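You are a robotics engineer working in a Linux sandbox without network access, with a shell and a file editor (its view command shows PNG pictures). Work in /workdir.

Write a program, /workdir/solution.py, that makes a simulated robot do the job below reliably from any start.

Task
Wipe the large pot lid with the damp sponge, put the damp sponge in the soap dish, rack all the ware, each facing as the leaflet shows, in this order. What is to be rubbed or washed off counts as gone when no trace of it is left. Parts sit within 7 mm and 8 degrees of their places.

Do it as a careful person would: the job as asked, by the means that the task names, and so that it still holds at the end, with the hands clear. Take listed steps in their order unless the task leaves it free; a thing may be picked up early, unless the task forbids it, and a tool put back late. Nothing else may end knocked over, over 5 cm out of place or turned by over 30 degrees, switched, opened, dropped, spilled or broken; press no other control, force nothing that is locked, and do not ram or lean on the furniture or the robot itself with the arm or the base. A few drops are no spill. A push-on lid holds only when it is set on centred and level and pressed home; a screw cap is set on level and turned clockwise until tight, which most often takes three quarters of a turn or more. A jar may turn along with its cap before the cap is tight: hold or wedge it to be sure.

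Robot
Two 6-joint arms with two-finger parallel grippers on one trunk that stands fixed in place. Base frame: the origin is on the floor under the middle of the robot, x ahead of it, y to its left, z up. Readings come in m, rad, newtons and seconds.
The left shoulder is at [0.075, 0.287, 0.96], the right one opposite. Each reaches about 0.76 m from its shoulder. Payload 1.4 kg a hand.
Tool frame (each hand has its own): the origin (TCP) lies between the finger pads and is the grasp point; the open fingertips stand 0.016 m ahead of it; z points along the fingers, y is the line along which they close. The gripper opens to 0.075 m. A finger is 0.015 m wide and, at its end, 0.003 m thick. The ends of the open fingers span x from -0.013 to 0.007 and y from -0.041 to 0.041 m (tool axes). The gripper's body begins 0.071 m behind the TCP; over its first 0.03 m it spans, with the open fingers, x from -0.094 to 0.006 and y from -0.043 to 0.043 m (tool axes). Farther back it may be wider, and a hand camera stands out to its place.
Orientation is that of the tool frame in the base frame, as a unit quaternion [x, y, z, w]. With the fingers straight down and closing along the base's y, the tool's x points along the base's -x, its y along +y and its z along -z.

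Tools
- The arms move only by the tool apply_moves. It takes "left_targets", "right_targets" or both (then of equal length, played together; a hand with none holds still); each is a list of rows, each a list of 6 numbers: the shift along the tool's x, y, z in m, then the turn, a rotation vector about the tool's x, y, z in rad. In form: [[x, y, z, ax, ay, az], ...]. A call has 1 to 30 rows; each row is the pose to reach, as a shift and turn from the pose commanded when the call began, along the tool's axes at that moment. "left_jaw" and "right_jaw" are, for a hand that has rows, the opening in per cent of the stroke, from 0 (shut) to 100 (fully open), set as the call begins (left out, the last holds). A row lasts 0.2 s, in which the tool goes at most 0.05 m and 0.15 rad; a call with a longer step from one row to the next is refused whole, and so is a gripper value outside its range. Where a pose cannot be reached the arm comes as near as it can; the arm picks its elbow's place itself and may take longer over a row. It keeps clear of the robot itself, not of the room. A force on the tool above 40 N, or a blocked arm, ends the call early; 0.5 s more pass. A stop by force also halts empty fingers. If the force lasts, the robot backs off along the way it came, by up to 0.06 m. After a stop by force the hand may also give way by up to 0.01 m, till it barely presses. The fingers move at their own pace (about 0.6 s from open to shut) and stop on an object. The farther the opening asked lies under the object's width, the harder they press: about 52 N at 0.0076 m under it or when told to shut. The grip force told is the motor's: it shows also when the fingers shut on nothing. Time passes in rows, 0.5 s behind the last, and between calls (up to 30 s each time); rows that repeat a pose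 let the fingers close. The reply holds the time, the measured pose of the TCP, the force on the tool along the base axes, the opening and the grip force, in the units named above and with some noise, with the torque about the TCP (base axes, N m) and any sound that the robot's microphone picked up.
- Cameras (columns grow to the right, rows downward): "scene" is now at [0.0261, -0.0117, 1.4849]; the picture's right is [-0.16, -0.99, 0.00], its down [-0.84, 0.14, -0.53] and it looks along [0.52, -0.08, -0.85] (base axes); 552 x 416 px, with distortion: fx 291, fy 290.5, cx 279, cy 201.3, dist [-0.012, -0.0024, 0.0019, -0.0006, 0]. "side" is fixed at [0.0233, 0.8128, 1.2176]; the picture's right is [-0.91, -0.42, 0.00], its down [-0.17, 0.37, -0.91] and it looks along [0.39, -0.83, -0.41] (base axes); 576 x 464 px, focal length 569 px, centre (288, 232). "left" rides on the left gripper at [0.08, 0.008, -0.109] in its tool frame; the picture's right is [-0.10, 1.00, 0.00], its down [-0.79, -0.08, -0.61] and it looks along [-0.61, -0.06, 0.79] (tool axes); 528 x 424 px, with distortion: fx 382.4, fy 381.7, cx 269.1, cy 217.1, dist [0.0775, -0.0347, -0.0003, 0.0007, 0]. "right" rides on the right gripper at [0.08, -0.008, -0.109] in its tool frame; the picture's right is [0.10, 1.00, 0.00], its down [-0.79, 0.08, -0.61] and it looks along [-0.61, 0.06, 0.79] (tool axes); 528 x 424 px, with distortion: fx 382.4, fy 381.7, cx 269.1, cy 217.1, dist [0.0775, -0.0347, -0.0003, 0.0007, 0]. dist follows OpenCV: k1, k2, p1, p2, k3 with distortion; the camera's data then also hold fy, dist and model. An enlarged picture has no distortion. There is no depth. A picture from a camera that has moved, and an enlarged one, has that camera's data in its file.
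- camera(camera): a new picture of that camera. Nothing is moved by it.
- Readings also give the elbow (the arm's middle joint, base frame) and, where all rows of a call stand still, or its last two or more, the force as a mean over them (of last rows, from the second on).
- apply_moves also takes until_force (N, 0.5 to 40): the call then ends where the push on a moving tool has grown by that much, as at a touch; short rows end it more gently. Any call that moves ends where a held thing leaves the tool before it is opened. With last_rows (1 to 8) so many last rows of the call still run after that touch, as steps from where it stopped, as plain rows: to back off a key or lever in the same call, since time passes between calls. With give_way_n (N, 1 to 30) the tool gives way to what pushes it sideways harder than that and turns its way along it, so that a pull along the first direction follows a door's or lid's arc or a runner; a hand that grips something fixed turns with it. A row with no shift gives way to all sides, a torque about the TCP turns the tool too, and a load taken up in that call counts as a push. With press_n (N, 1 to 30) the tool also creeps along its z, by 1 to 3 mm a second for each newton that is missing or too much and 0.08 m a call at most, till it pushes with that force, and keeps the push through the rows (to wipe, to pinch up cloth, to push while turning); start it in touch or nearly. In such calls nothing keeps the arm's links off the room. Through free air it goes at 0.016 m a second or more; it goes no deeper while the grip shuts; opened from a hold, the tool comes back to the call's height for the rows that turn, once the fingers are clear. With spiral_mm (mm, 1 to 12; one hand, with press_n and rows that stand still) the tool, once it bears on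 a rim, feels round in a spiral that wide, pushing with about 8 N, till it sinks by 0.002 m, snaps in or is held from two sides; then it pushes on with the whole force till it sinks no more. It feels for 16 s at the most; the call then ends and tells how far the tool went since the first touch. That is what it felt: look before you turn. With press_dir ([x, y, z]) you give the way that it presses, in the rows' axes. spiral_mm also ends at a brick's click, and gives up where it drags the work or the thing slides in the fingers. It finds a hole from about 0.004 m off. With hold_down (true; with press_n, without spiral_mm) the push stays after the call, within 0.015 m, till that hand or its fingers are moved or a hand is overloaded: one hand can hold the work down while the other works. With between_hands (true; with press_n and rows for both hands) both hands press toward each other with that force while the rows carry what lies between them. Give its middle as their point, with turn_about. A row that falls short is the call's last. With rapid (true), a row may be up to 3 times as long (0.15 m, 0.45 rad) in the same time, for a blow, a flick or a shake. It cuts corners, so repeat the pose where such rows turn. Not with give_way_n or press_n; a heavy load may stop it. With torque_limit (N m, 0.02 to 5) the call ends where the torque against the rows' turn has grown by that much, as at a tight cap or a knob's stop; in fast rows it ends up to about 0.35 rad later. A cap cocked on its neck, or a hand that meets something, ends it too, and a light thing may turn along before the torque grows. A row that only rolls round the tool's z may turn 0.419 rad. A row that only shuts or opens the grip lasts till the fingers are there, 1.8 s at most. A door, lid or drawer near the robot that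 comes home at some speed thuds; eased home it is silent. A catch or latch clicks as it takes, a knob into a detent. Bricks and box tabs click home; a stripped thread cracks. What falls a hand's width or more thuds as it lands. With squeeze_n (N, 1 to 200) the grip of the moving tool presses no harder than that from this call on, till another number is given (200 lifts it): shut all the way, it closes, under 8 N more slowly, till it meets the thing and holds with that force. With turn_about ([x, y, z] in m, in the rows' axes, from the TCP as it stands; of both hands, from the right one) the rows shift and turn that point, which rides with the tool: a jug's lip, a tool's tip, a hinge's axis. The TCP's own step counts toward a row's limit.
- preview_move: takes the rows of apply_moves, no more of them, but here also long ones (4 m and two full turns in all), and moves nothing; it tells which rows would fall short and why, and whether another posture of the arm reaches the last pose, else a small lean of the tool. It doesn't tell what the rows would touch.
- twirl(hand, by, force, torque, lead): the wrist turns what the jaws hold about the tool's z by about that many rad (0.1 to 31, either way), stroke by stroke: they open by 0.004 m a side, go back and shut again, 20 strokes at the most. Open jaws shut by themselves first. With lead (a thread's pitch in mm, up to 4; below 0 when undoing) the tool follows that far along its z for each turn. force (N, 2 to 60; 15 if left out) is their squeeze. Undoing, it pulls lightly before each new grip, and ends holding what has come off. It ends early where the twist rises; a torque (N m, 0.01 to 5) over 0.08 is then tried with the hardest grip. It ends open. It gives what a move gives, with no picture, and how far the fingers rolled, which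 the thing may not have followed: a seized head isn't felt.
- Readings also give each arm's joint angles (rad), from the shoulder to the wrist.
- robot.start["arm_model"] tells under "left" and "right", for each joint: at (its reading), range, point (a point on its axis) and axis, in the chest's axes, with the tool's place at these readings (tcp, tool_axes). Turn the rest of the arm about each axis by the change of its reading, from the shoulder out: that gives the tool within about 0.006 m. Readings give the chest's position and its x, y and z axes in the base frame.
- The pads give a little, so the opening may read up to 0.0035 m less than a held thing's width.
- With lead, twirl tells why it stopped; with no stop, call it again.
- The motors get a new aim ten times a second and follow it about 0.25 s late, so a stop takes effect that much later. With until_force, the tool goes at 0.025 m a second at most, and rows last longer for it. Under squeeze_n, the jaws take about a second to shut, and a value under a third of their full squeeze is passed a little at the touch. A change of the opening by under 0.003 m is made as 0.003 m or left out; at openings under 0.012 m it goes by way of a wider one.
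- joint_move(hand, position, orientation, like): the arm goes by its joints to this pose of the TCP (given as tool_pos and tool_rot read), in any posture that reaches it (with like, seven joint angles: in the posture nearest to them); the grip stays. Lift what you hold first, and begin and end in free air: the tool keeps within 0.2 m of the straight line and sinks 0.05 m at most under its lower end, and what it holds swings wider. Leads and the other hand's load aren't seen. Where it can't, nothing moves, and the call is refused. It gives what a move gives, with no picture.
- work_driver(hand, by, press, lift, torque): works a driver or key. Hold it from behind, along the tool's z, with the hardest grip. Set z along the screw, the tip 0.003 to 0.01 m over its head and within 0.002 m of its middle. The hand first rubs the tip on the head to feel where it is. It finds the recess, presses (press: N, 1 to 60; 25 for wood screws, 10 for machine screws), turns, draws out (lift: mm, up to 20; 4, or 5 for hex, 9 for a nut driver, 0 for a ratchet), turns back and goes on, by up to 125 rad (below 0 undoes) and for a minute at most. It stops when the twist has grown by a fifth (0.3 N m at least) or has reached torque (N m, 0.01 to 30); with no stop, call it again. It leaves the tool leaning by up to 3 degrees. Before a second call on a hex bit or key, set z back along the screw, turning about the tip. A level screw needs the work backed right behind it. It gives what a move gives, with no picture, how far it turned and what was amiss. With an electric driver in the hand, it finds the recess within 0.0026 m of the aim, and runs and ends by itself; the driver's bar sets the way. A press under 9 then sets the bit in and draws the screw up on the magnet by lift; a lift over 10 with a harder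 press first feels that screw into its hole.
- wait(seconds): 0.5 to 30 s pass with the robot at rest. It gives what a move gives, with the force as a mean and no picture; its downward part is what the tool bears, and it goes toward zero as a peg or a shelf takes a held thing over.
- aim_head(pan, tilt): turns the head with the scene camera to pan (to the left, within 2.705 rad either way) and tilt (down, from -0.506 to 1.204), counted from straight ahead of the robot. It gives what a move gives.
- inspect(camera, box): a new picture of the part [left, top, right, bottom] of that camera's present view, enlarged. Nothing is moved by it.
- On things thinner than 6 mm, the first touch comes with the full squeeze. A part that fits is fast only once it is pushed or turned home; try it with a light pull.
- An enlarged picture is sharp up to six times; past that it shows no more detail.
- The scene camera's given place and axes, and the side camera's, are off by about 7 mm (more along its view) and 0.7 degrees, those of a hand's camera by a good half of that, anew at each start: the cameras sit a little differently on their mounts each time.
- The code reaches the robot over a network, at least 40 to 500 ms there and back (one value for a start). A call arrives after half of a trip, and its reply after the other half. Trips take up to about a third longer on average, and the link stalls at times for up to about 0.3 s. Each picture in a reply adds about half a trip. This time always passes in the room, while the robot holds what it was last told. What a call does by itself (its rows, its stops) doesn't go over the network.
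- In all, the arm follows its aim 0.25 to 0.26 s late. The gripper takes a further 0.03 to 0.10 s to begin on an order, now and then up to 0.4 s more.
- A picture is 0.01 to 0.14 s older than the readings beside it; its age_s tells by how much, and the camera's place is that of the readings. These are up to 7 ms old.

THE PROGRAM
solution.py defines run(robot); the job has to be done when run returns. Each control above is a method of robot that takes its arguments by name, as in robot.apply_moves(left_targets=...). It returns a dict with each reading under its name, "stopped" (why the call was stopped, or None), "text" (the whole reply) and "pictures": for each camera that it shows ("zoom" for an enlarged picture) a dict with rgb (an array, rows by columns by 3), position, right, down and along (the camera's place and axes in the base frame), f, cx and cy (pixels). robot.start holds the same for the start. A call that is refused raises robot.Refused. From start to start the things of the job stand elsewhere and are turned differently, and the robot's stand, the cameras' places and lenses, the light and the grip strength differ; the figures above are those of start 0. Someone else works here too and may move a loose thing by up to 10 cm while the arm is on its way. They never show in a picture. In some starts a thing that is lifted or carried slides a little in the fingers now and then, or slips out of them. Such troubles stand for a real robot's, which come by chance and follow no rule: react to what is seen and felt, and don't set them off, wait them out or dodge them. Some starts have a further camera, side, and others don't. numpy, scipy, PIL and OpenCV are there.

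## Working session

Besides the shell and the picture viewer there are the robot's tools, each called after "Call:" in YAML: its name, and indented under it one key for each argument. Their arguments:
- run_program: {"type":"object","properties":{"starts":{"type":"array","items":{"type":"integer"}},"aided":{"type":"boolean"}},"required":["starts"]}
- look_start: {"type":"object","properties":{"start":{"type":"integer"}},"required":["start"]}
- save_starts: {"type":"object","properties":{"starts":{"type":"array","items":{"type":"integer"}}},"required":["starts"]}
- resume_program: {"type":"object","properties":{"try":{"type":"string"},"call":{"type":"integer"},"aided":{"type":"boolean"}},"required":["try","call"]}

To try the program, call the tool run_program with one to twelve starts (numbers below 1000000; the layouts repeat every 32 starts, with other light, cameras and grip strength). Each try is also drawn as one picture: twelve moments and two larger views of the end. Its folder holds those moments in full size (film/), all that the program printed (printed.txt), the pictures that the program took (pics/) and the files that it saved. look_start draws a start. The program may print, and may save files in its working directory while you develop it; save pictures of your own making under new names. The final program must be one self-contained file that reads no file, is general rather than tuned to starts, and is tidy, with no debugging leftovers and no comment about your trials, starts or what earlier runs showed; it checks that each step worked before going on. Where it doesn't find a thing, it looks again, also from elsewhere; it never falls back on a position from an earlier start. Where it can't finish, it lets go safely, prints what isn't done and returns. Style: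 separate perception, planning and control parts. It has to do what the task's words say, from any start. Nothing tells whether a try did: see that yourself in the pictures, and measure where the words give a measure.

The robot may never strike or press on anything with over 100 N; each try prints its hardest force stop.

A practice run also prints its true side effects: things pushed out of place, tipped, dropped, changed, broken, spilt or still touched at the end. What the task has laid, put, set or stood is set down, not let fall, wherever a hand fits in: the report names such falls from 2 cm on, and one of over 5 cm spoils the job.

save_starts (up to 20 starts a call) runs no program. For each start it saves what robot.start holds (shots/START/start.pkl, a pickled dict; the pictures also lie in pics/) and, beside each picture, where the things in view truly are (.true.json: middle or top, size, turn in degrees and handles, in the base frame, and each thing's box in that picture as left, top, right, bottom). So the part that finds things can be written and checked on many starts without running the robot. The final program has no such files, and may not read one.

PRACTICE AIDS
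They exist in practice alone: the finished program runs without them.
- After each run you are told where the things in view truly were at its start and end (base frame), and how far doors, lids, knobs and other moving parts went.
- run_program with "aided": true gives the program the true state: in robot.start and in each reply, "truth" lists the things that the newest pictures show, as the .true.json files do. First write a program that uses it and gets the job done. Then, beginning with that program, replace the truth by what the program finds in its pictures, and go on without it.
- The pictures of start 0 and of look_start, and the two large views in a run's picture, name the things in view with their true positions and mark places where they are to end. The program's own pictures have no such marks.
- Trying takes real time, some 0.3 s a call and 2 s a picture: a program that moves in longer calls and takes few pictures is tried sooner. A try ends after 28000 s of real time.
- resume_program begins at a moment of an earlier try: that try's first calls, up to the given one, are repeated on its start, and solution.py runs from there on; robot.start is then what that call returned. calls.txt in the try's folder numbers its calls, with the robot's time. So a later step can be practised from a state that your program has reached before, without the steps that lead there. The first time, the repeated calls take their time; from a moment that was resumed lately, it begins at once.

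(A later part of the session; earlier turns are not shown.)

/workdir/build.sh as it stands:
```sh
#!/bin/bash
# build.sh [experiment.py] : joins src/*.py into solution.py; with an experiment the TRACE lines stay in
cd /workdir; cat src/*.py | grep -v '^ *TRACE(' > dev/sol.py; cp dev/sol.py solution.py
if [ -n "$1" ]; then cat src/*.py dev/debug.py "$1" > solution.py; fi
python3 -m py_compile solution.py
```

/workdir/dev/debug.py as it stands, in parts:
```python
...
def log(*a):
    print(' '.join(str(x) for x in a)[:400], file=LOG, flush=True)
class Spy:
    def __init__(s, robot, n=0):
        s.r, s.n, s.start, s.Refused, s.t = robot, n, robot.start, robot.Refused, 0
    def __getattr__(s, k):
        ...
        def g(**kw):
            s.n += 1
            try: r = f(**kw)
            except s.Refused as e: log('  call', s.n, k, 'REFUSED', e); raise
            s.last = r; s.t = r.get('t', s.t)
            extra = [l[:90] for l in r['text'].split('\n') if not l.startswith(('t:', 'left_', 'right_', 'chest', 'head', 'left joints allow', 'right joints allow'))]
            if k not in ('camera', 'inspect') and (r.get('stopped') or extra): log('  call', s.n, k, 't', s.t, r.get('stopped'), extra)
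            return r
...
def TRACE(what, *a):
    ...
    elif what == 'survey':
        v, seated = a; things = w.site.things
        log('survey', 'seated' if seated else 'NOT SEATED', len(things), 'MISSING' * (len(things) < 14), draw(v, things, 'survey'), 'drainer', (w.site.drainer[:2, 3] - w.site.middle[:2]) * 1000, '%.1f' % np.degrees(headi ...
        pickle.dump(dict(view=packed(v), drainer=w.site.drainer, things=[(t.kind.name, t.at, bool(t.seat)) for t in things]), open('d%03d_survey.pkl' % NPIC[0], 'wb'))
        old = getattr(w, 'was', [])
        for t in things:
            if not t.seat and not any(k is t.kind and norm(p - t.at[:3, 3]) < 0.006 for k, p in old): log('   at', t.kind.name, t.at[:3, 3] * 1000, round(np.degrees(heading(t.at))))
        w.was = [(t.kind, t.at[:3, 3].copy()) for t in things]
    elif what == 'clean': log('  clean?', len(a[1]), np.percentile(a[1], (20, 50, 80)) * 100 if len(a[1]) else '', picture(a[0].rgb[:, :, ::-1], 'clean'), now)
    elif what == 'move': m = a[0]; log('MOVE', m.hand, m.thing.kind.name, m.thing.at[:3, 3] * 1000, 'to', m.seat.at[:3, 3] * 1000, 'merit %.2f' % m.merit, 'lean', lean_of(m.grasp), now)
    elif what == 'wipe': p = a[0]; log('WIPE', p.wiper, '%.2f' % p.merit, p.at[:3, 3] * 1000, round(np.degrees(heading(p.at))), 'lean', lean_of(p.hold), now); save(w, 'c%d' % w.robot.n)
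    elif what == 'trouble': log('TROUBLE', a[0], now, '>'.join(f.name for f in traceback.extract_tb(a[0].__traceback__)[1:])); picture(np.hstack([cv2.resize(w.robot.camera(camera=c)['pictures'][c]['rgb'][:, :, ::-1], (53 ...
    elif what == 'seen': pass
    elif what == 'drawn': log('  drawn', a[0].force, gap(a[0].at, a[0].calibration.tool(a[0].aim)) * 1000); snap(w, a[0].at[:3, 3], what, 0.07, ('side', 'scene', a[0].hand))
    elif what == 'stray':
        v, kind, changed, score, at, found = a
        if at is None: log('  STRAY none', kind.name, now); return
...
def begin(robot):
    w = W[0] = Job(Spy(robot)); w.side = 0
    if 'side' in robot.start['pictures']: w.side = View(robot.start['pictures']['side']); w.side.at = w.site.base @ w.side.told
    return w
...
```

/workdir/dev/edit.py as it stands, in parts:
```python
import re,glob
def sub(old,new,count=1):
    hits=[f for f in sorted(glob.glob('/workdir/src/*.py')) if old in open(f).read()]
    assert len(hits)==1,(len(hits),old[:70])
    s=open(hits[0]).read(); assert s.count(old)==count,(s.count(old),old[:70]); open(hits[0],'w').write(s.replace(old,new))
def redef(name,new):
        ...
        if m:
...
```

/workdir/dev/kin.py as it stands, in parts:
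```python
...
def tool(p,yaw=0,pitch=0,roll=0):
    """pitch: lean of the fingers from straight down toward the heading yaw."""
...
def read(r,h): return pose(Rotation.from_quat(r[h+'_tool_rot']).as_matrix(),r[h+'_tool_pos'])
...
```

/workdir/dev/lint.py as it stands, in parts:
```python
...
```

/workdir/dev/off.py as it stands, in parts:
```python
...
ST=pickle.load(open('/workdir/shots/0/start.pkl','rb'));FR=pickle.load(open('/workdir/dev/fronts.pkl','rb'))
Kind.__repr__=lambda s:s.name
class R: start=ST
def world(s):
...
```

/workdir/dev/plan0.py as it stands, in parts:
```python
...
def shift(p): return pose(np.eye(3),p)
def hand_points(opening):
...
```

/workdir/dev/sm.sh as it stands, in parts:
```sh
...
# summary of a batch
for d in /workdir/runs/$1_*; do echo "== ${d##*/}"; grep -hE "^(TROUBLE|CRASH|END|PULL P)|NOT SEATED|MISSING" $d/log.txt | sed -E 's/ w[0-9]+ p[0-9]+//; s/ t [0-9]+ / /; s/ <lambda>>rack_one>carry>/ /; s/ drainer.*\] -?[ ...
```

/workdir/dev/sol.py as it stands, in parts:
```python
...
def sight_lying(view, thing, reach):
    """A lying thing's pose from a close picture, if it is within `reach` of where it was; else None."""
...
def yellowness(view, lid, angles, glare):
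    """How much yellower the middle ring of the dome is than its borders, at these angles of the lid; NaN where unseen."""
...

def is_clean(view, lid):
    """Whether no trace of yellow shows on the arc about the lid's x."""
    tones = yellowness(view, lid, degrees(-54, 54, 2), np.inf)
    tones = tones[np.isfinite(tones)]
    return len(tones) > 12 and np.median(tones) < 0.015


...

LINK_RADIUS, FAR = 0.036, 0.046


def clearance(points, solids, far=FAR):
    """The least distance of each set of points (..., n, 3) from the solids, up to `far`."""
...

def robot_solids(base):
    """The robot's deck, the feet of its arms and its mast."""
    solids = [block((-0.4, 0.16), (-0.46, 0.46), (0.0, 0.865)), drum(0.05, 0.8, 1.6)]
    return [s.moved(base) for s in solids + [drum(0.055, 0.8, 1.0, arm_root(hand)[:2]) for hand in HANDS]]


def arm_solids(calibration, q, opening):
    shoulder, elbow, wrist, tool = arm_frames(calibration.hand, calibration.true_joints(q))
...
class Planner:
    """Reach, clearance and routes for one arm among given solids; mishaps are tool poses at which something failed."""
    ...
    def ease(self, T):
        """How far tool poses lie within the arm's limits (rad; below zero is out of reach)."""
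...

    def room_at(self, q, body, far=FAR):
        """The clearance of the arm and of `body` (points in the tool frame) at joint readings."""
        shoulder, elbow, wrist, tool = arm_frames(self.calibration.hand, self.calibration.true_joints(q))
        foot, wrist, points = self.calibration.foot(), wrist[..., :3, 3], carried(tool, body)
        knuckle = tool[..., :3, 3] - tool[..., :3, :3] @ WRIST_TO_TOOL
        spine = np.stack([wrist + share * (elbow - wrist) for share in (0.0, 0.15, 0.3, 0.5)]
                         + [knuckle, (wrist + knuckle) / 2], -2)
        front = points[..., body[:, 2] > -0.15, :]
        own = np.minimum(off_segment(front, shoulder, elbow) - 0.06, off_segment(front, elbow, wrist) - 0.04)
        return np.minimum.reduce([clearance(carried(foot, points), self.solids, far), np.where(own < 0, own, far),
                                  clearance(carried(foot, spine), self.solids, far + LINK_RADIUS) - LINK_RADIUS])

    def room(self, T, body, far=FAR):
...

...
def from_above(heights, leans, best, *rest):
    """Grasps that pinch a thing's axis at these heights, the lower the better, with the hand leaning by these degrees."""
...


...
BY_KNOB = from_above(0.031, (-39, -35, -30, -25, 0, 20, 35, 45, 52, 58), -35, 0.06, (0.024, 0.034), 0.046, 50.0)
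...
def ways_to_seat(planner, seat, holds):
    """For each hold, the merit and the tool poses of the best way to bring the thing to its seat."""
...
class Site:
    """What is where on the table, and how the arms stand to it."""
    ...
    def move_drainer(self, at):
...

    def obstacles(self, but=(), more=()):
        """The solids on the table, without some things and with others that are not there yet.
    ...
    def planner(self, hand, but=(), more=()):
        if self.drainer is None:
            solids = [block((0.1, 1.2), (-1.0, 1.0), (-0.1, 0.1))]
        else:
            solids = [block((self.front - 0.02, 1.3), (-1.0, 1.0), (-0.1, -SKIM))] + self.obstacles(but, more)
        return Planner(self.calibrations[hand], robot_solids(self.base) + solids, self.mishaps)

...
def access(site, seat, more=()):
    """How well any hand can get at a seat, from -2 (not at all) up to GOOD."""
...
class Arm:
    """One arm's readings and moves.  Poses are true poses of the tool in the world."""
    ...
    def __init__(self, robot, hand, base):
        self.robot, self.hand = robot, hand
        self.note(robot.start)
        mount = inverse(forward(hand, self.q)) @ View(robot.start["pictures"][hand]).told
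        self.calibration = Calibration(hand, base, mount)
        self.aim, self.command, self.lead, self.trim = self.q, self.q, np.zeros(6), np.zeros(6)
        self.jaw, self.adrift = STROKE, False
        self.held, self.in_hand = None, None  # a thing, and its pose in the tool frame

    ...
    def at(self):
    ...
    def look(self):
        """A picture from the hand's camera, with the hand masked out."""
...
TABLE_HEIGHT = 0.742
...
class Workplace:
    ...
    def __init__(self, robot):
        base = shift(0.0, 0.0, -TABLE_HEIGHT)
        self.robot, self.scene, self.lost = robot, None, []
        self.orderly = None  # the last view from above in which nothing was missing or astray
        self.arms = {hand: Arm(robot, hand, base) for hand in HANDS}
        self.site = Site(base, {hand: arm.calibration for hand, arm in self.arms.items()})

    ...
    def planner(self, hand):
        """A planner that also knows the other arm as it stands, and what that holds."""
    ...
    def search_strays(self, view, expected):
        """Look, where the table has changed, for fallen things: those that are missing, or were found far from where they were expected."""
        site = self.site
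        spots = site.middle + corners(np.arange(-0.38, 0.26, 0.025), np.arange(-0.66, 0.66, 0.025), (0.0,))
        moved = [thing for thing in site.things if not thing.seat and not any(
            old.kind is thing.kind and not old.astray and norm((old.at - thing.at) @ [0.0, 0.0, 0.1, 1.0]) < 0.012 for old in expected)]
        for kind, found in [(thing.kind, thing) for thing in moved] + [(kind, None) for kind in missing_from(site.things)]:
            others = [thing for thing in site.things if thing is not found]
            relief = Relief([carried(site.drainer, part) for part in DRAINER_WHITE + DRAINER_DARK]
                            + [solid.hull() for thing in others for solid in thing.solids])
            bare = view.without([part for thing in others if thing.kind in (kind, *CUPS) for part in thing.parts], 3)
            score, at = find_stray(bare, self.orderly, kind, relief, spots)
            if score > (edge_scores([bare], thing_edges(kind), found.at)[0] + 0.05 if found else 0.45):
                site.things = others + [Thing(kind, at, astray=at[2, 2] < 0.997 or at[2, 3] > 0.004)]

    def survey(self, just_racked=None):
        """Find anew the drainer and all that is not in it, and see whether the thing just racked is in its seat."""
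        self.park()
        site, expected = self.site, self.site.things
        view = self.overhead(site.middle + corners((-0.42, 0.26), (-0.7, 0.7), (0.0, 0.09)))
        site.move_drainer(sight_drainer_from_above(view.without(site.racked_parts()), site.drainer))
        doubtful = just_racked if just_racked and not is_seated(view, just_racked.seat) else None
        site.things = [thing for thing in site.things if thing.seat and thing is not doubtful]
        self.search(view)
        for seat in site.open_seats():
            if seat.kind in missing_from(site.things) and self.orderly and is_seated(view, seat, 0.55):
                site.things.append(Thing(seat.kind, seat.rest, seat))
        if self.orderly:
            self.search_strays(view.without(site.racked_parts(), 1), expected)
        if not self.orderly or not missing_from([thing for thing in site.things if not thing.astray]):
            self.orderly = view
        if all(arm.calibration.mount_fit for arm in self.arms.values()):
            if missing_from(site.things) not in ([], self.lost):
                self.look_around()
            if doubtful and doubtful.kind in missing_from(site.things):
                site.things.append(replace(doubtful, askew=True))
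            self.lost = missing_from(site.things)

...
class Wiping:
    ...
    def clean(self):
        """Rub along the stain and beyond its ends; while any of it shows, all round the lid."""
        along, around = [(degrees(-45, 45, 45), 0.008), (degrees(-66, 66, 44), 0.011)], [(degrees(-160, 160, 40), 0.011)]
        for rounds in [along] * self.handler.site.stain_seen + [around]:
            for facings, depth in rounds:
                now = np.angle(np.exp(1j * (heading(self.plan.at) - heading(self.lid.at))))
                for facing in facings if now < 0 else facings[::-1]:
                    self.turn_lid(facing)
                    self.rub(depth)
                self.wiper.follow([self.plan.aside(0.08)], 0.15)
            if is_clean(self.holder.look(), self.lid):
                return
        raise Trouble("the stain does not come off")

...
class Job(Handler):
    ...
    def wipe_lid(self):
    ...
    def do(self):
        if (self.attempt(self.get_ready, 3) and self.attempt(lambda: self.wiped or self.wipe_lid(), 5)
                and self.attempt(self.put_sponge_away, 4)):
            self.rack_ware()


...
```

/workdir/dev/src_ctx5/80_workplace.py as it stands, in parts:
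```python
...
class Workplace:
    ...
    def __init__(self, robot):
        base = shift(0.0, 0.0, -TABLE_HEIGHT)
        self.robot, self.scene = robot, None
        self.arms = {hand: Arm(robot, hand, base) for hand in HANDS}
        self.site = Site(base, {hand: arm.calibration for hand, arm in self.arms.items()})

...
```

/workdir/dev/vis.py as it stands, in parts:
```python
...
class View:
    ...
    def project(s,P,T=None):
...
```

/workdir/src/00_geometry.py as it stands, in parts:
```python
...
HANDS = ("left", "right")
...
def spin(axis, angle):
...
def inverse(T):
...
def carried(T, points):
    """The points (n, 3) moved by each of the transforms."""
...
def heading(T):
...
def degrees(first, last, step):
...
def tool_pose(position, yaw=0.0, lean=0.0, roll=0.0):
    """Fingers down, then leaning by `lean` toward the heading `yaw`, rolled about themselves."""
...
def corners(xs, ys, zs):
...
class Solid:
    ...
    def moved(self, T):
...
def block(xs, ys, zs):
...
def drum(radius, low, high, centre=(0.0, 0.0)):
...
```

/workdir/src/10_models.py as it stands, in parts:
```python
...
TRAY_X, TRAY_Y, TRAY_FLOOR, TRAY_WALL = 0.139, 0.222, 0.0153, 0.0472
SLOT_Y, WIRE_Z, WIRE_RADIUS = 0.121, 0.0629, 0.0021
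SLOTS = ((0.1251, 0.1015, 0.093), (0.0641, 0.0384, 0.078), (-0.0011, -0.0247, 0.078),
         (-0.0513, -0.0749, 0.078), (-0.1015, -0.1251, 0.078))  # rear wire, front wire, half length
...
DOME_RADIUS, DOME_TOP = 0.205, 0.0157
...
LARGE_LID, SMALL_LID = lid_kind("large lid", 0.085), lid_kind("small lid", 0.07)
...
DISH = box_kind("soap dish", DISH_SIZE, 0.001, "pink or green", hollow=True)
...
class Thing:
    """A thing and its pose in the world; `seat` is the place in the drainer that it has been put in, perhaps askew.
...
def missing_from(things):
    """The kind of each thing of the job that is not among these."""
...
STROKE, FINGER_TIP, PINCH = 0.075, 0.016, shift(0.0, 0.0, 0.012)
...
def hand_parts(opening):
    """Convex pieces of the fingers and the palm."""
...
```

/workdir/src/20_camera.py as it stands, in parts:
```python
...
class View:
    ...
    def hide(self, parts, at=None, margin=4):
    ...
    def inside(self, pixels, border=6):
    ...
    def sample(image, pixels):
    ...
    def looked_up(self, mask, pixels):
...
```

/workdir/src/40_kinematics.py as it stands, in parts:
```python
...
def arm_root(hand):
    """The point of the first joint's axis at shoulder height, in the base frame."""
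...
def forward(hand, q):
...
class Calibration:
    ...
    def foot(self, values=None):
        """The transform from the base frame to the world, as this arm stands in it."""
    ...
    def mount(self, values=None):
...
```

```bash
cd /workdir/dev && export OMP_NUM_THREADS=1 && cp ../pics/m.png clean99.png && cat > t63.py <<'E'
from off import *
import re
M=cv2.imread('clean99.png')
w=world(3)
def prep(im,hand,raw):
    p=dict(ST['pictures'][hand]);p['rgb']=im[:,:,::-1]
    if not raw: p.pop('dist')
    v=View(p);c=w.arms[hand].calibration
    v.hide(hand_parts(0.029),c.mount(),6)
    return v,c
def values(im,hand,raw):
    v,c=prep(im,hand,raw);tool=spin(Z,np.pi)@BY_KNOB.grasps[1];v.at=tool@c.mount()
    lid=Thing(LARGE_LID,np.eye(4));at=sight_lying(v,lid,0.02)
    if at is None: return None
    lid.at=at
    t=yellowness(v,lid,degrees(-120,120,2),np.inf)
    med=[np.nanmedian(t[k:k+55]) for k in range(8,60,4)]
    p25=[np.nanpercentile(t[k:k+55],25) for k in range(8,60,4)]
    r=np.linspace(0.04,0.06,5);P=np.c_[r,0*r,DOME_TOP-r**2/2/DOME_RADIUS]
    back=np.arctan2(-tool[1,2],-tool[0,2])
    b=lambda a: np.median(v.sample(v.smooth,v.project(carried(lid.at@spin(Z,a),P))[0]))
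    return np.round(100*np.array([min(med),max(med),min(p25),max(p25),b(np.array([back]))/b(back+degrees(90,270,5))]),1)
for (r,c) in ((0,0),(0,1),(0,2),(1,0)): print(values(M[424*r:424*r+424,528*c:528*c+528],'left',True))
for d in sorted(glob.glob('/workdir/runs/04[125]_*')):
    o=[];hand='left' if 'WIPE right' in open(d+'/log.txt').read() else 'right'
    for f in sorted(glob.glob(d+'/*_clean.jpg'))[:2]:
        im=cv2.imread(f)
        o.append(str(values(cv2.resize(im,(528,424)),hand,False)))
    print(d[-11:],hand,*o)
E
python3 t63.py 2>&1 | grep -v Warn | head -50
```

```text
Traceback (most recent call last):
  File "/workdir/dev/t63.py", line 4, in <module>
    w=world(3)
  File "/workdir/dev/off.py", line 10, in world
    w=Job(R);t=w.site;t.drainer=L[s][0];t.front=FR[s];t.things=[Thing(K[n],at) for n,at in L[s][1]];t.seats=seats_in(t.drainer);t.middle=t.drainer[:3,3]
  File "/workdir/dev/sol.py", line 2274, in __init__
    self.troubles = (Trouble, robot.Refused, ValueError, cv2.error)  # the last two: a fit or search had nothing to work on
                              ^^^^^^^^^^^^^
AttributeError: type object 'R' has no attribute 'Refused'
```

```bash
cd /workdir/dev && export OMP_NUM_THREADS=1 && sed -i 's/^class R: start=ST/class R: start=ST;Refused=KeyError/' off.py && python3 t63.py 2>&1 | grep -v Warn | head -50
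```

```text
[11.5 54.8  2.6 52.5 36.7]
[-2.  -1.5 -3.3 -2.2  3.6]
[-2.  -1.8 -3.2 -2.1  3.5]
[-1.8 -1.3 -2.8 -1.9  3.5]
041_start64 left [10.1 11.2  3.7  9.4 15.3] [-1.6 -0.8 -2.2 -1.3  2.8]
041_start66 left [ 0.4  9.7 -1.1  8.7 22. ] [-2.3 -1.5 -3.  -1.9  3.6]
041_start67 left [ 0.2  9.1 -0.6  7.5 20.9] [-2.5 -0.5 -3.  -1.2  3.5]
041_start68 left [ 7.5  8.9  6.4  8.1 16.1] [-2.3 -1.3 -3.9 -2.   5. ]
041_start69 left [ 3.8 10.1 -2.4  7.1 16.6] [-2.6 -1.5 -3.4 -2.5  3.6]
041_start71 left [ 6.6  8.4  5.7  6.9 19.1] [-1.8 -1.4 -2.8 -1.5  3.9]
041_start72 left [ 6.8  9.5  1.7  8.6 18.1] [-3.5 -0.1 -4.2 -1.9  3.4]
041_start73 left [-1.3 -0.7 -2.4 -1.8  3.8] [-2.1 -0.3 -2.9 -1.2  3.4]
041_start74 left [ 9.8 10.9  3.4  8.9 15.1] [-1.5 -0.1 -2.4 -0.7  4.1]
041_start75 left [-1.1  0.2 -2.3 -1.5  4. ] [-2.3 -0.8 -3.2 -1.4  3.6]
041_start77 left [-3.2  9.6 -4.6  8.7 15.7] [-2.3 -1.5 -4.6 -2.6  4.2]
041_start78 left [ 0.3  9.6 -3.4  8.3 19. ] [-3.3 -0.2 -3.9 -1.3  3.5]
042_start79 left [ 8.  10.8  6.9 10.5 23.2] [-2.1 -1.4 -2.5 -1.8  4.4]
042_start80 left [-1.7 -1.  -3.6 -1.8  3.3] [-3.8 -1.1 -4.4 -2.4  2.7]
042_start82 left [-2.5  9.3 -2.8  5.  17.1] [-1.2  0.5 -3.3 -1.1  3.3]
042_start83 left [ 9.9 10.7  7.1 10.1 16.9] [-2.   0.3 -2.5 -0.1  4.1]
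042_start84 left [ 8.  10.7  7.3  8.9 19.3] [-3.  -0.8 -3.4 -1.4  3.5]
042_start85 left [ 3.9  8.8 -0.2  7.9 23.2] [-2.9 -2.1 -3.9 -3.4  3.9]
042_start86 left [ 5.8  8.9  0.8  8.  23.2] [-3.7 -0.5 -4.2 -1.7  3.8]
042_start88 left [ 2.3 10.2 -1.4  8.1 18.6] [-1.4 -0.6 -1.8 -1.3  4.2]
042_start89 left [ 6.2  6.8  2.8  6.  18.7] [-2.8 -0.2 -4.8 -0.9  3.1]
042_start91 left [-0.1  0.7 -0.4  0.3  3.5] [-0.3  0.4 -1.  -0.8  3. ]
042_start92 left [ 0.8  8.8 -4.4  0.  20.7] [-2.3  0.3 -3.8 -0.8  4.5]
042_start95 left [ 7.8  9.5 -1.3  8.7 17.8] [-2.6 -1.7 -2.9 -1.9  3.9]
45_start122 left [-2.4 -0.  -3.  -0.6  4.5] [-1.1 -0.4 -2.2 -0.8  4.6]
045_start98 left [-0.8 10.1 -2.9  9.1 18.3] [-3.3 -1.8 -7.1 -2.5  3.6]
045_start99 left [ 2.   7.9 -0.2  6.4 17.9] [-2.3 -1.3 -3.6 -2.3  3.4]
```

```bash
cd /workdir/dev && python3 - <<'E'
from edit import *
redef('yellowness','''
def dome_pixels(view, lid, angles, radii):
    return view.project(carried(lid.at @ spin(Z, angles), np.c_[radii, 0 * radii, DOME_TOP - radii ** 2 / (2 * DOME_RADIUS)]))[0]


def yellowness(view, lid, angles, glare):
    """How much yellower the middle ring of the dome is than its borders, at these angles of the lid; NaN where unseen."""
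    pixels = dome_pixels(view, lid, angles, np.ravel([[0.026, 0.028, 0.03], [0.045, 0.048, 0.051], [0.063, 0.065, 0.067]]))
    colours = view.sample(view.smooth, pixels)
    seen = view.inside(pixels) & ~view.looked_up(view.hidden, pixels) & (colours.max(-1) < glare)
    tone = np.where(seen, np.log((colours[..., 0] + 10) / (colours[..., 2] + 10)), np.nan)
    return tone.reshape(-1, 3, 3).mean(2) @ [-0.5, 1.0, -0.5]
''')
redef('is_clean','''
def is_clean(view, lid, tool):
    """Whether the dome shines, so that it mirrors the dark hand on its knob, and no yellow shows on the arc about the lid's x."""
    x, y, _ = -(inverse(lid.at) @ tool)[:3, 2]
    shades = view.sample(view.smooth, dome_pixels(view, lid, np.arctan2(y, x) + np.r_[0, degrees(90, 270, 5)], np.linspace(0.04, 0.06, 5)))
    tones = np.nan_to_num(yellowness(view, lid, degrees(-54, 54, 2), np.inf))
    TRACE("clean", view, tones, np.median(shades[0]) / np.median(shades[1:]))
    return np.median(shades[0]) < 0.1 * np.median(shades[1:]) and np.median(tones) < 0.04
''')
sub('is_clean(self.holder.look(), self.lid)','is_clean(self.holder.look(), self.lid, self.holder.at)',2)
# own body, as read
sub('''def robot_solids(base):
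    """The robot's deck, the feet of its arms and its mast."""
    solids = [block((-0.4, 0.16), (-0.46, 0.46), (0.0, 0.865)), drum(0.05, 0.8, 1.6)]
    return [s.moved(base) for s in solids + [drum(0.055, 0.8, 1.0, arm_root(hand)[:2]) for hand in HANDS]]


''','')
sub('''LINK_RADIUS, FAR = 0.036, 0.046
''','''LINK_RADIUS, FAR = 0.036, 0.046
TRUNK = ([block((-0.4, 0.158), (-0.46, 0.46), (0.0, 0.863)), drum(0.05, 0.8, 1.6)]
         + [drum(0.055, 0.8, 1.0, arm_root(hand)[:2]) for hand in HANDS])  # deck, mast and the arms' feet, in the base frame
''')
sub('''robot_solids(self.base) + solids, self.mishaps)''','''solids, self.mishaps)''')
sub('''        """The clearance of the arm and of `body` (points in the tool frame) at joint readings."""
''','''        """The clearance of the arm and of `body` (points in the tool frame) at joint readings.

        From its own trunk the robot keeps clear by what it reads, so that is judged without the calibration.
        """
''')
sub('''                                  clearance(carried(foot, spine), self.solids, far + LINK_RADIUS) - LINK_RADIUS])''',
'''                                  clearance(carried(foot, spine), self.solids, far + LINK_RADIUS) - LINK_RADIUS,
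                                  clearance(carried(forward(self.calibration.hand, q), body), TRUNK, far)])''')
E
grep -n 'base' ../src/*.py | grep -v 'base frame' | cut -c1-170; python3 - <<'E'
s=open('/workdir/dev/debug.py').read()
s=s.replace("if len(a[1]) else '', picture","if len(a[1]) else '', 'gloss %.3f' % a[2], picture").replace("[l[:90] for l in r['text']","[l[-130:] for l in r['text']").replace("'left joints allow', 'right joints allow'))]","'left joints allow', 'right joints allow', 'stops so far', 'stopped in row'))]").replace("'t', s.t, r.get('stopped'), extra)","'t', s.t, (r.get('stopped') or '')[:75], extra)")
open('/workdir/dev/debug.py','w').write(s)
E
```

```text
../src/40_kinematics.py:74:    def __init__(self, hand, base, mount):
../src/40_kinematics.py:75:        self.hand, self.base, self.nominal_mount = hand, base, mount
../src/40_kinematics.py:83:        return self.base @ nudged(root, values[:6]) @ inverse(root)
../src/65_strategy.py:11:    def __init__(self, base, calibrations):
../src/65_strategy.py:12:        self.base, self.calibrations = base, calibrations
../src/70_control.py:10:    def __init__(self, robot, hand, base):
../src/70_control.py:14:        self.calibration = Calibration(hand, base, mount)
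../src/80_workplace.py:13:        base = shift(0.0, 0.0, -TABLE_HEIGHT)
../src/80_workplace.py:16:        self.arms = {hand: Arm(robot, hand, base) for hand in HANDS}
../src/80_workplace.py:17:        self.site = Site(base, {hand: arm.calibration for hand, arm in self.arms.items()})
../src/80_workplace.py:76:        site.drainer, site.base = shift(*found[:2, 3], 0.0) @ spin(Z, heading(found)), shift(0.0, 0.0, -found[2, 3])
../src/80_workplace.py:80:            arm.calibration.base = site.base
```

```bash
cd /workdir/dev && python3 - <<'E'
from edit import *
sub('''        return Planner(self.calibrations[hand], solids, self.mishaps)''','''        return Planner(self.calibrations[hand], [part.moved(self.calibrations[hand].foot()) for part in TRUNK] + solids, self.mishaps)''')
sub('''        From its own trunk the robot keeps clear by what it reads, so that is judged without the calibration.
''','''        The robot shuns its own trunk by what it reads, so the pose as read has to be clear of that too.
''')
sub('''    def __init__(self, base, calibrations):
        self.base, self.calibrations = base, calibrations
''','''    def __init__(self, calibrations):
        self.calibrations = calibrations
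''')
sub('''        base = shift(0.0, 0.0, -TABLE_HEIGHT)
        self.robot,''','''        self.robot,''')
sub('Arm(robot, hand, base) for hand','Arm(robot, hand, shift(0.0, 0.0, -TABLE_HEIGHT)) for hand')
sub('Site(base, {hand','Site({hand')
sub('''        site.drainer, site.base = shift(*found[:2, 3], 0.0) @ spin(Z, heading(found)), shift(0.0, 0.0, -found[2, 3])''','''        site.drainer = shift(*found[:2, 3], 0.0) @ spin(Z, heading(found))''')
sub('arm.calibration.base = site.base','arm.calibration.base = shift(0.0, 0.0, -found[2, 3])')
sub('''        if not self.orderly or not missing_from([thing for thing in site.things if not thing.astray]):
            self.orderly = view''','''        if not any(thing.astray for thing in site.things):
            self.orderly = view''')
sub('the last view from above in which nothing was missing or astray','the last view from above in which nothing was seen astray')
sub('self.wiped or self.wipe_lid(), 5)','self.wiped or self.wipe_lid(), 8)')
s=open('/workdir/dev/debug.py').read()
s=s.replace("w.site.base @ w.side.told","shift(0, 0, -TABLE_HEIGHT) @ w.side.told")
open('/workdir/dev/debug.py','w').write(s)
E
cd .. && ./build.sh && python3 dev/lint.py; cd dev; export OMP_NUM_THREADS=1; (python3 dry.py wipe $(seq 0 15) > dryA.txt 2>&1 &  python3 dry.py wipe $(seq 16 31) > dryB.txt 2>&1; wait); cat dryA.txt dryB.txt | cut -c1-150
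```

```text
0 W2.7@37,21/-105/30 Llid>:l3.0 grip2.8 rest spon>:r1.6 (1s) 1s
1 W2.0@41,27/-105/30 spon>:l2.2 Llid>:l2.6 spon>:l2.2 grip1.9 rest spon>:l1.7 (1s) 1s
2 W2.6@36,31/-105/30 Llid>:l3.0 grip2.8 rest spon>:l1.6 (1s) 1s
3 W2.0@37,33/-105/30 Llid>:l3.0 spon>:l2.0 grip1.6 rest spon>:l1.6 (1s) 1s
4 W3.0@38,19/-105/30 grip2.8 rest spon>:r1.6 (2s) 2s
5 W2.7@37,24/-90/30 Llid>:l3.0 grip2.1 rest spon>:l1.5 (1s) 1s
6 W2.0@39,28/-105/30 spon>:l2.3 Llid>:l3.0 spon>:l2.2 grip1.9 rest spon>:l1.7 (2s) 2s
7 W2.6@38,29/-105/30 Llid>:l3.0 grip2.8 rest spon>:l1.6 (1s) 1s
8 W2.9@36,31/-105/30 spon>:l2.2 grip1.9 rest spon>:l1.6 (2s) 2s
9 W2.6@32,27/-105/30 Llid>:l3.0 grip2.8 rest spon>:r2.0 spon>:r1.9 (2s) 2s
10 W2.7@36,22/-105/30 Llid>:l3.0 grip2.4 rest spon>:r1.6 (1s) 1s
11 W2.6@37,30/-105/30 Llid>:l3.0 spon>:l2.1 grip1.9 rest spon>:l1.6 (1s) 1s
12 W2.6@39,29/-105/30 Llid>:l3.0 spon>:l2.0 grip1.9 rest spon>:l1.7 (1s) 1s
13 W2.6@35,31/-105/30 Llid>:l3.0 grip2.8 rest spon>:l1.6 (1s) 1s
14 W2.7@36,25/-90/30 Llid>:l2.9 grip2.8 rest spon>:l1.6 (1s) 1s
15 W2.1@36,24/-90/30 spon>:r1.7 Llid>:l3.0 grip2.8 rest spon>:r1.5 (1s) 1s
16 W2.6@41,26/-105/30 Llid>:l3.0 spon>:l2.2 grip1.9 rest spon>:l1.4 (1s) 1s
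17 W2.6@40,27/-105/30 Llid>:l3.0 grip2.8 rest spon>:l1.6 (1s) 1s
18 W2.3@37,32/-105/30 Llid>:l3.0 grip2.8 rest spon>:l1.7 (1s) 1s
19 W2.6@33,27/-105/30 Llid>:l3.0 grip2.8 rest spon>:l1.5 (1s) 1s
20 W2.6@33,34/-105/30 Llid>:l3.0 spon>:l2.0 grip1.9 rest spon>:l1.5 (1s) 1s
21 W2.1@40,19/-105/30 spon>:l2.3 Llid>:l3.0 spon>:l2.2 grip1.9 rest spon>:r1.6 (2s) 2s
22 W2.1@31,30/-90/30 spon>:l2.3 Llid>:l3.0 spon>:l2.2 grip1.9 rest spon>:l1.5 (3s) 3s
23 W2.6@39,29/-105/30 Llid>:l3.0 grip2.5 rest spon>:l1.7 (1s) 1s
24 W2.0@38,29/-105/30 spon>:l2.3 Llid>:l2.9 spon>:l2.2 grip1.9 rest spon>:l1.7 (2s) 2s
25 W2.4@37,31/-105/30 Llid>:l3.0 grip2.8 rest spon>:l1.7 (1s) 1s
26 W2.7@36,26/-90/30 Llid>:l3.0 grip2.8 rest spon>:r1.5 (2s) 2s
27 W2.0@32,33/-105/30 spon>:l2.3 Llid>:l2.6 spon>:l2.2 grip1.9 rest spon>:l1.7 (1s) 1s
28 W2.9@38,20/-120/30 spon>:l2.2 grip1.9 rest spon>:l1.6 (2s) 2s
29 W2.3@41,28/-105/30 Llid>:l3.0 spon>:l2.1 grip1.9 rest spon>:l1.6 (1s) 1s
30 W2.6@37,30/-105/30 Llid>:l3.0 grip2.8 rest spon>:l1.7 (1s) 1s
31 W2.7@37,24/-90/30 Llid>:l3.0 grip2.0 rest spon>:l1.5 (1s) 1s
```

```bash
cd /workdir && for d in runs/03[3-9]_* runs/04[0-5]_*; do [ -f $d/log.txt ] && grep -q MISSING $d/log.txt && { echo "== $d"; grep -E 'MISSING|STRAY|^END|DROP' $d/log.txt | sed -E 's/ t [0-9]+ c/ c/; s/ w[0-9]+ p[0-9]+//; s/survey seated//; s/ d[0-9]+ drainer.* c/ c/' | awk '{k=$1$2; if(k!=p||$2!="MISSING") print; p=k}' | cut -c1-90 | head -12; }; done 2>/dev/null | head -150
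```

```text
== runs/034_start1
 13 MISSING d150 c1202
END ['racking a plate', 'racking a cutlery cup'] t 1700.3 wall 3105
== runs/034_start11
 13 MISSING d091 c745
END ['racking a plate'] t 1931.4 wall 3528
== runs/034_start2
survey NOT SEATED 13 MISSING d086 c809
 13 MISSING d087 c811
END ['putting the sponge in the soap dish', 'racking a cutlery cup', 'seating a plate prop
== runs/035_start12
survey NOT SEATED 13 MISSING d040 c422
 13 MISSING d041 c424
END ['racking a plate', 'seating a plate properly'] t 1382.6 wall 1752
== runs/035_start15
 13 MISSING d030 c315
 12 MISSING d077 c688
 13 MISSING d082 c699
 12 MISSING d096 c805
 13 MISSING d101 c816
END ['racking a bowl', 'racking a cutlery cup'] t 1674.1 wall 2029
== runs/035_start17
 13 MISSING d067 c619
END ['racking a cutlery cup'] t 979.7 wall 1355
== runs/035_start23
 13 MISSING d029 c266
 12 MISSING d054 c427
END ['racking a plate', 'racking a plate'] t 1354.8 wall 1779
== runs/039_start47
 13 MISSING c769
END ['racking a bowl'] t 1413.8 wall 2848
== runs/040_start36
DROP sponge 2 8 [360.3 -33.9  60.4]
  STRAY sponge 0.85 plain 0.78 [366.8  -6.5  11.7] [-1.  22.5 97.4] c94
DROP large lid 10 33 [497.9  96.6 137.2]
  STRAY large lid 0.76  [473.8 117.6  28.4] [-5.2 33.  94.3] c166
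DROP small lid 20 27 [638.6 -12.8 229. ]
  STRAY small lid 0.31  [571.8 -74.2  64.5] [ -0.4  -1.  100. ] c292
 13 MISSING c292
DROP tumbler 2 16 [ 397.9 -340.    88. ]
  STRAY small lid 0.28  [512.7 -11.   65.4] [ 5.  -4.8 99.8] c338
  STRAY tumbler 0.54  [516.4  50.   94.3] [  9.8 -99.3  -6. ] c338
 13 MISSING c338
  STRAY small lid 0.29  [576.2 -72.9  65. ] [-3.8 -3.7 99.9] c359
== runs/045_start98
  STRAY none tumbler c425
 13 MISSING c425
  STRAY tumbler 0.39  [566.7 -57.3  98.3] [ 85.8 -11.1  50.1] c468
 13 MISSING c468
  STRAY tumbler 0.47  [566.7 -15.   93.6] [82.8 -0.1 56.1] c506
  STRAY tumbler 0.48  [566.5 -15.1  93.7] [82.8  0.5 56.1] c525
  STRAY none tumbler c544
 13 MISSING c544
  STRAY tumbler 0.41  [566.3 -57.1  98.2] [ 85.2 -11.1  51.2] c596
 13 MISSING c596
  STRAY tumbler 0.40  [566.7 -56.9  98.3] [ 85.6 -11.5  50.5] c628
 13 MISSING c628
```

```bash
cd /workdir/dev && python3 - <<'E'
from edit import *
sub('''        """Look, where the table has changed, for fallen things: those that are missing, or were found far from where they were expected."""''',
'''        """Look, where the table has changed, for fallen things: those newly missing, or found far from where they were expected."""''')
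sub('''        for kind, found in [(thing.kind, thing) for thing in moved] + [(kind, None) for kind in missing_from(site.things)]:''',
'''        missing = missing_from(site.things + [Thing(kind, None) for kind in self.lost])
        for kind, found in [(thing.kind, thing) for thing in moved] + [(kind, None) for kind in missing]:''')
sub('''        self.robot, self.scene, self.lost = robot, None, []
''','''        self.robot, self.scene = robot, None
        self.lost = []  # the kind of each thing that has been looked for in vain
''')
E
cd .. && ./build.sh && cp -r src dev/src_046 && cd dev && export OMP_NUM_THREADS=1 && cat > t64.py <<'E'
from off import *
w=world(18);site=w.site;d0=site.drainer
for slide,y in ((0,0),(0.038,0.121),(0.04,0.19)):
    d=d0@shift(slide,0,0)@spin(Z,-slide*y/0.026)
    print('slide',slide,y,d[:2,3]*1000,np.degrees(heading(d)))
    site.things=[];site.move_drainer(d)
    print([ (s.kind.name[:5],round(float(access(site,s)),1)) for s in site.seats])
    # least lean toward the robot for a rim hold
    for k,(rear,front,_) in enumerate(SLOTS):
        R=0.085 if k==0 else 0.07;o=[]
        for hand in HANDS:
            p=site.planner(hand);best=None
            for lean in range(-24,60,3):
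                foot=d@shift((rear+front)/2,SLOT_Y,0.019)@spin(Y,np.radians(lean))@shift(0,0,R)
                T=(foot@spin(X,degrees(-80,80,5)))[:,None]@tool_pose((0,0,R-0.009),0,0,np.array([-np.pi/2,np.pi/2]))@shift(0,0,-FINGER_TIP)
                e=np.where(p.room(T,hand_points(0.012))>0.01,p.ease(T),-9)
                if e.max()>0.08: best=(lean,np.degrees(degrees(-80,80,5))[e.max(1).argmax()].round(),int(e.max(0).argmax()));break
            o.append((hand,best))
        print('  slot',k,o)
E
python3 t64.py
```

```text
slide 0 0 [659.75 -15.65] -173.4301220562085
[('large', -2.0), ('small', -2.0), ('plate', -2.0), ('plate', -2.0), ('plate', -2.0), ('tumbl', 1.7), ('tumbl', 1.7), ('tumbl', 1.7), ('bowl', -2.0), ('bowl', -2.0), ('bowl', -2.0), ('cutle', 1.7)]
  slot 0 [('left', (-18, np.float64(70.0), 0)), ('right', (6, np.float64(-20.0), 0))]
  slot 1 [('left', (0, np.float64(70.0), 0)), ('right', (12, np.float64(-30.0), 1))]
  slot 2 [('left', (21, np.float64(60.0), 0)), ('right', (21, np.float64(-25.0), 1))]
  slot 3 [('left', (33, np.float64(55.0), 0)), ('right', (30, np.float64(-20.0), 1))]
  slot 4 [('left', (48, np.float64(55.0), 0)), ('right', (36, np.float64(-20.0), 1))]
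slide 0.038 0.121 [622. -20.] 176.43733970528567
[('large', -2.0), ('small', -2.0), ('plate', -2.0), ('plate', -2.0), ('plate', -2.0), ('tumbl', 1.7), ('tumbl', 1.7), ('tumbl', 1.7), ('bowl', -2.0), ('bowl', -2.0), ('bowl', -2.0), ('cutle', 1.7)]
  slot 0 [('left', (-18, np.float64(70.0), 0)), ('right', (-12, np.float64(-60.0), 0))]
  slot 1 [('left', (-3, np.float64(70.0), 0)), ('right', (-6, np.float64(-55.0), 0))]
  slot 2 [('left', (15, np.float64(65.0), 0)), ('right', (9, np.float64(-55.0), 1))]
  slot 3 [('left', (27, np.float64(60.0), 0)), ('right', (15, np.float64(-45.0), 1))]
  slot 4 [('left', (39, np.float64(55.0), 0)), ('right', (24, np.float64(-40.0), 1))]
slide 0.04 0.19 [620.01 -20.23] 169.82188085535208
[('large', -2.0), ('small', -2.0), ('plate', 1.7), ('plate', -2.0), ('plate', -2.0), ('tumbl', 1.7), ('tumbl', 1.7), ('tumbl', 1.7), ('bowl', -2.0), ('bowl', -2.0), ('bowl', -2.0), ('cutle', 1.7)]
  slot 0 [('left', (-12, np.float64(65.0), 1)), ('right', (-24, np.float64(-70.0), 0))]
  slot 1 [('left', (3, np.float64(70.0), 0)), ('right', (-24, np.float64(-75.0), 0))]
  slot 2 [('left', (18, np.float64(60.0), 0)), ('right', (-6, np.float64(-75.0), 1))]
  slot 3 [('left', (30, np.float64(55.0), 0)), ('right', (6, np.float64(-75.0), 1))]
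  slot 4 [('left', (39, np.float64(45.0), 0)), ('right', (18, np.float64(-55.0), 1))]
```

```bash
cd /workdir/dev && export OMP_NUM_THREADS=1 && cat > t65.py <<'E'
from off import *
w=world(18);site=w.site;d0=site.drainer;things=site.things
dish=[t for t in things if t.kind is DISH]
floor = corners(np.linspace(-TRAY_X, TRAY_X, 20), np.linspace(-TRAY_Y, TRAY_Y, 32), (0.006,))
site.things=dish
y=float(sys.argv[1])
for x in (0.62,0.59,0.56,0.53):
    o=[]
    for h in (120,135,145,155,165,175,187,200,215):
        d=shift(x,y,0)@spin(Z,np.radians(h));site.move_drainer(d)
        P=carried(d,floor);ok=clearance(P,dish[0].solids)>0.005 and clearance(P,site.obstacles()[:1])>0
        filled=[Thing(s.kind,s.rest,s) for s in site.seats]
        a=[access(site,site.seats[k],filled[:min(k,5)]) for k in (0,1,2,3,4,8,9,10)]
        o.append('%d%s'%(h,' ' if ok else '!')+''.join('-' if v<-1 else str(int(max(v,0)*5)) for v in a))
    print(x,y,' | '.join(o),flush=True)
E
(python3 t65.py -0.02 > a.txt & python3 t65.py -0.09 > b.txt; wait; python3 t65.py 0.05 >> a.txt & python3 t65.py -0.16 >> b.txt; wait); cat a.txt b.txt
```

```text
0.62 -0.02 120!8-888--- | 135!2-888--- | 145!--888--- | 155!--888--- | 165 --88---- | 175 -------- | 187 ------85 | 200 ------88 | 215!--3--688
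0.59 -0.02 120!80888--- | 135!5-888--- | 145!0-888--- | 155 --888--- | 165 --88---0 | 175 ------85 | 187 -----385 | 200!--4--688 | 215!--88-688
0.56 -0.02 120!8288841- | 135!6-888--- | 145!1-8881-- | 155!--8885-0 | 165 --888785 | 175 --8--785 | 187!--5--788 | 200!--81-788 | 215!--888888
0.53 -0.02 120!8588868- | 135!8-88878- | 145!4-888781 | 155!0-888785 | 165!--888785 | 175!--8--886 | 187!--8--888 | 200!--88-888 | 215!--888888
0.62 0.05 120!84888--- | 135!2-888--- | 145!--888--- | 155!--888--- | 165 --888--- | 175 ------85 | 187 -----185 | 200 --1--688 | 215!--60-688
0.59 0.05 120!84888--- | 135!5-888--- | 145!0-8883-- | 155!--8886-- | 165 --888785 | 175 --8--785 | 187 -----785 | 200 --6--888 | 215!--88-888
0.56 0.05 120!878886-- | 135!7-88878- | 145!2-88878- | 155!--888785 | 165!--888885 | 175 --8--886 | 187 --6--888 | 200!--88-888 | 215!--888888
0.53 0.05 120!8888878- | 135!8-888881 | 145!5-888885 | 155!0-888886 | 165!--888887 | 175!--88-888 | 187!--88-888 | 200!--888888 | 215!--888888
0.62 -0.09 120!8-888--- | 135!1-888--- | 145!--888--- | 155!--888--- | 165 --8----- | 175 -------- | 187 -------0 | 200 ------88 | 215!-----588
0.59 -0.09 120!80888--- | 135!3-888--- | 145!--888--- | 155 --888--- | 165 --8--2-- | 175 -----5-1 | 187 -----785 | 200!-----788 | 215!--1--788
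0.56 -0.09 120!8188844- | 135 5-888-2- | 145 0-88843- | 155 --88865- | 165 --88-782 | 175 -----785 | 187!-----787 | 200!--4--888 | 215!--68-888
0.53 -0.09 120!8288888- | 135!6-88868- | 145!1-88878- | 155!--888882 | 165!--88-885 | 175!-----885 | 187!--4--888 | 200!--82-888 | 215!--888888
0.62 -0.16 120!6-888--- | 135!0-888--- | 145!--888--- | 155!--88---- | 165 -----2-- | 175 -----4-- | 187 -----77- | 200 -----786 | 215!-----788
0.59 -0.16 120!8-888--- | 135!0-8881-- | 145!--88852- | 155 --88-65- | 165 -----78- | 175 -----78- | 187 -----783 | 200!-----888 | 215!-----888
0.56 -0.16 120 8088867- | 135 2-88868- | 145 --88888- | 155 --88-88- | 165 -----88- | 175 -----884 | 187!-----886 | 200!-----888 | 215!--8--888
0.53 -0.16 120 80888882 | 135 4-88888- | 145 0-888882 | 155 --888885 | 165 --8--886 | 175!-----886 | 187!-----888 | 200!-----888 | 215!--83-888
```

```bash
cd /workdir/dev && export OMP_NUM_THREADS=1 && cat > t66.py <<'E'
from off import *
w=world(18);site=w.site;d0=site.drainer;things=site.things
dish=[t for t in things if t.kind is DISH];print(np.degrees(heading(dish[0].at)))
floor = corners(np.linspace(-TRAY_X, TRAY_X, 20), np.linspace(-TRAY_Y, TRAY_Y, 32), (0.006,))
site.things=dish
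H=from_above(0.031,(75,80,85,90,95),0,0,0,0,0).holds
for k,h in enumerate(H): print([round(1000*float(clearance(carried(h,hand_points(0.03)),K[n].solids[:3])),1) for n in ('large lid','small lid')],end=' ')
print()
for slide in (0.08,0.09,0.10,0.11):
  for y in (0.065,0.08,0.095,0.11,0.121,0.14):
    d=d0@shift(slide,0,0)@spin(Z,-slide*y/0.026);site.move_drainer(d)
    P=carried(d,floor);filled=[Thing(s.kind,s.rest,s) for s in site.seats];cups=filled[5:8]+filled[11:]
    f=lambda a:''.join('-' if v<-1 else str(min(9,int(max(v,0)*5))) for v in a)
    o=[f(np.max([[ways_to_seat(site.planner(hand,more=filled[:k]+cups),site.seats[k],h[None])[0][0] for h in H] for hand in HANDS],0)) for k in (0,1)]
    print(slide,y,np.round(d[:2,3]*1000),round(np.degrees(heading(d))),'dish %.0f leaf %.0f'%(1000*clearance(P,dish[0].solids),1000*clearance(P,site.obstacles()[:1])),o,
      f([access(site,site.seats[k],filled[:min(k,5)]+cups) for k in (2,3,4)]),[f([access(site,site.seats[k],m) for k in (8,9,10)]) for m in ([],filled[:5],filled[5:8],filled[11:])],flush=True)
E
python3 t66.py
```

```text
-89.58466969335608
[6.7, 6.7] [7.4, 7.4] [8.2, 8.2] [9.0, 9.0] [5.4, 6.2] 
0.08 0.065 [580. -25.] 175 dish 35 leaf 46 ['--999', '-----'] --- ['-85', '-85', '---', '-85']
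0.08 0.08 [580. -25.] 172 dish 33 leaf 46 ['-7999', '-----'] 8-- ['-85', '-85', '---', '-85']
0.08 0.095 [580. -25.] 170 dish 32 leaf 46 ['49999', '-----'] 8-- ['-85', '-85', '---', '-85']
0.08 0.11 [580. -25.] 167 dish 31 leaf 46 ['79999', '----4'] 88- ['-85', '-85', '---', '-85']
0.08 0.121 [580. -25.] 165 dish 29 leaf 46 ['99999', '----5'] 88- ['--3', '--3', '---', '--3']
0.08 0.14 [580. -25.] 162 dish 26 leaf 46 ['99999', '---36'] 888 ['---', '---', '---', '---']
0.09 0.065 [570. -26.] 174 dish 24 leaf 46 ['-6999', '-----'] 8-- ['485', '485', '--1', '185']
0.09 0.08 [570. -26.] 171 dish 23 leaf 46 ['39999', '----3'] 8-- ['385', '385', '---', '085']
0.09 0.095 [570. -26.] 168 dish 21 leaf 46 ['89999', '----5'] 88- ['285', '285', '---', '085']
0.09 0.11 [570. -26.] 165 dish 20 leaf 46 ['99999', '---36'] 88- ['-85', '-85', '---', '-85']
0.09 0.121 [570. -26.] 163 dish 17 leaf 46 ['99999', '---46'] 888 ['-74', '-74', '---', '-74']
0.09 0.14 [570. -26.] 159 dish 15 leaf 46 ['99999', '--367'] 888 ['--0', '--0', '---', '--0']
0.1 0.065 [560. -27.] 172 dish 14 leaf 46 ['-9999', '----4'] 8-- ['685', '685', '--3', '385']
0.1 0.08 [560. -27.] 169 dish 14 leaf 46 ['79999', '---16'] 88- ['685', '685', '---', '385']
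0.1 0.095 [560. -27.] 166 dish 11 leaf 46 ['99999', '---46'] 88- ['585', '585', '---', '385']
0.1 0.11 [560. -27.] 162 dish 9 leaf 46 ['99999', '--257'] 888 ['585', '585', '---', '285']
0.1 0.121 [560. -27.] 160 dish 6 leaf 46 ['99999', '--368'] 888 ['484', '484', '---', '284']
0.1 0.14 [560. -27.] 156 dish 3 leaf 46 ['99999', '-2568'] 888 ['3-0', '3-0', '---', '1-0']
0.11 0.065 [550. -28.] 171 dish 4 leaf 46 ['69999', '---26'] 88- ['785', '785', '-14', '585']
0.11 0.08 [550. -28.] 167 dish 4 leaf 46 ['99999', '---46'] 88- ['785', '785', '--1', '585']
0.11 0.095 [550. -28.] 164 dish 1 leaf 46 ['99999', '--267'] 888 ['785', '785', '---', '585']
0.11 0.11 [550. -28.] 160 dish 1 leaf 46 ['99999', '-1468'] 888 ['785', '785', '---', '485']
0.11 0.121 [550. -28.] 157 dish 1 leaf 46 ['99999', '-3578'] 888 ['785', '785', '---', '484']
0.11 0.14 [550. -28.] 153 dish 0 leaf 46 ['99999', '-5689'] 888 ['6-0', '6-0', '---', '4-0']
```

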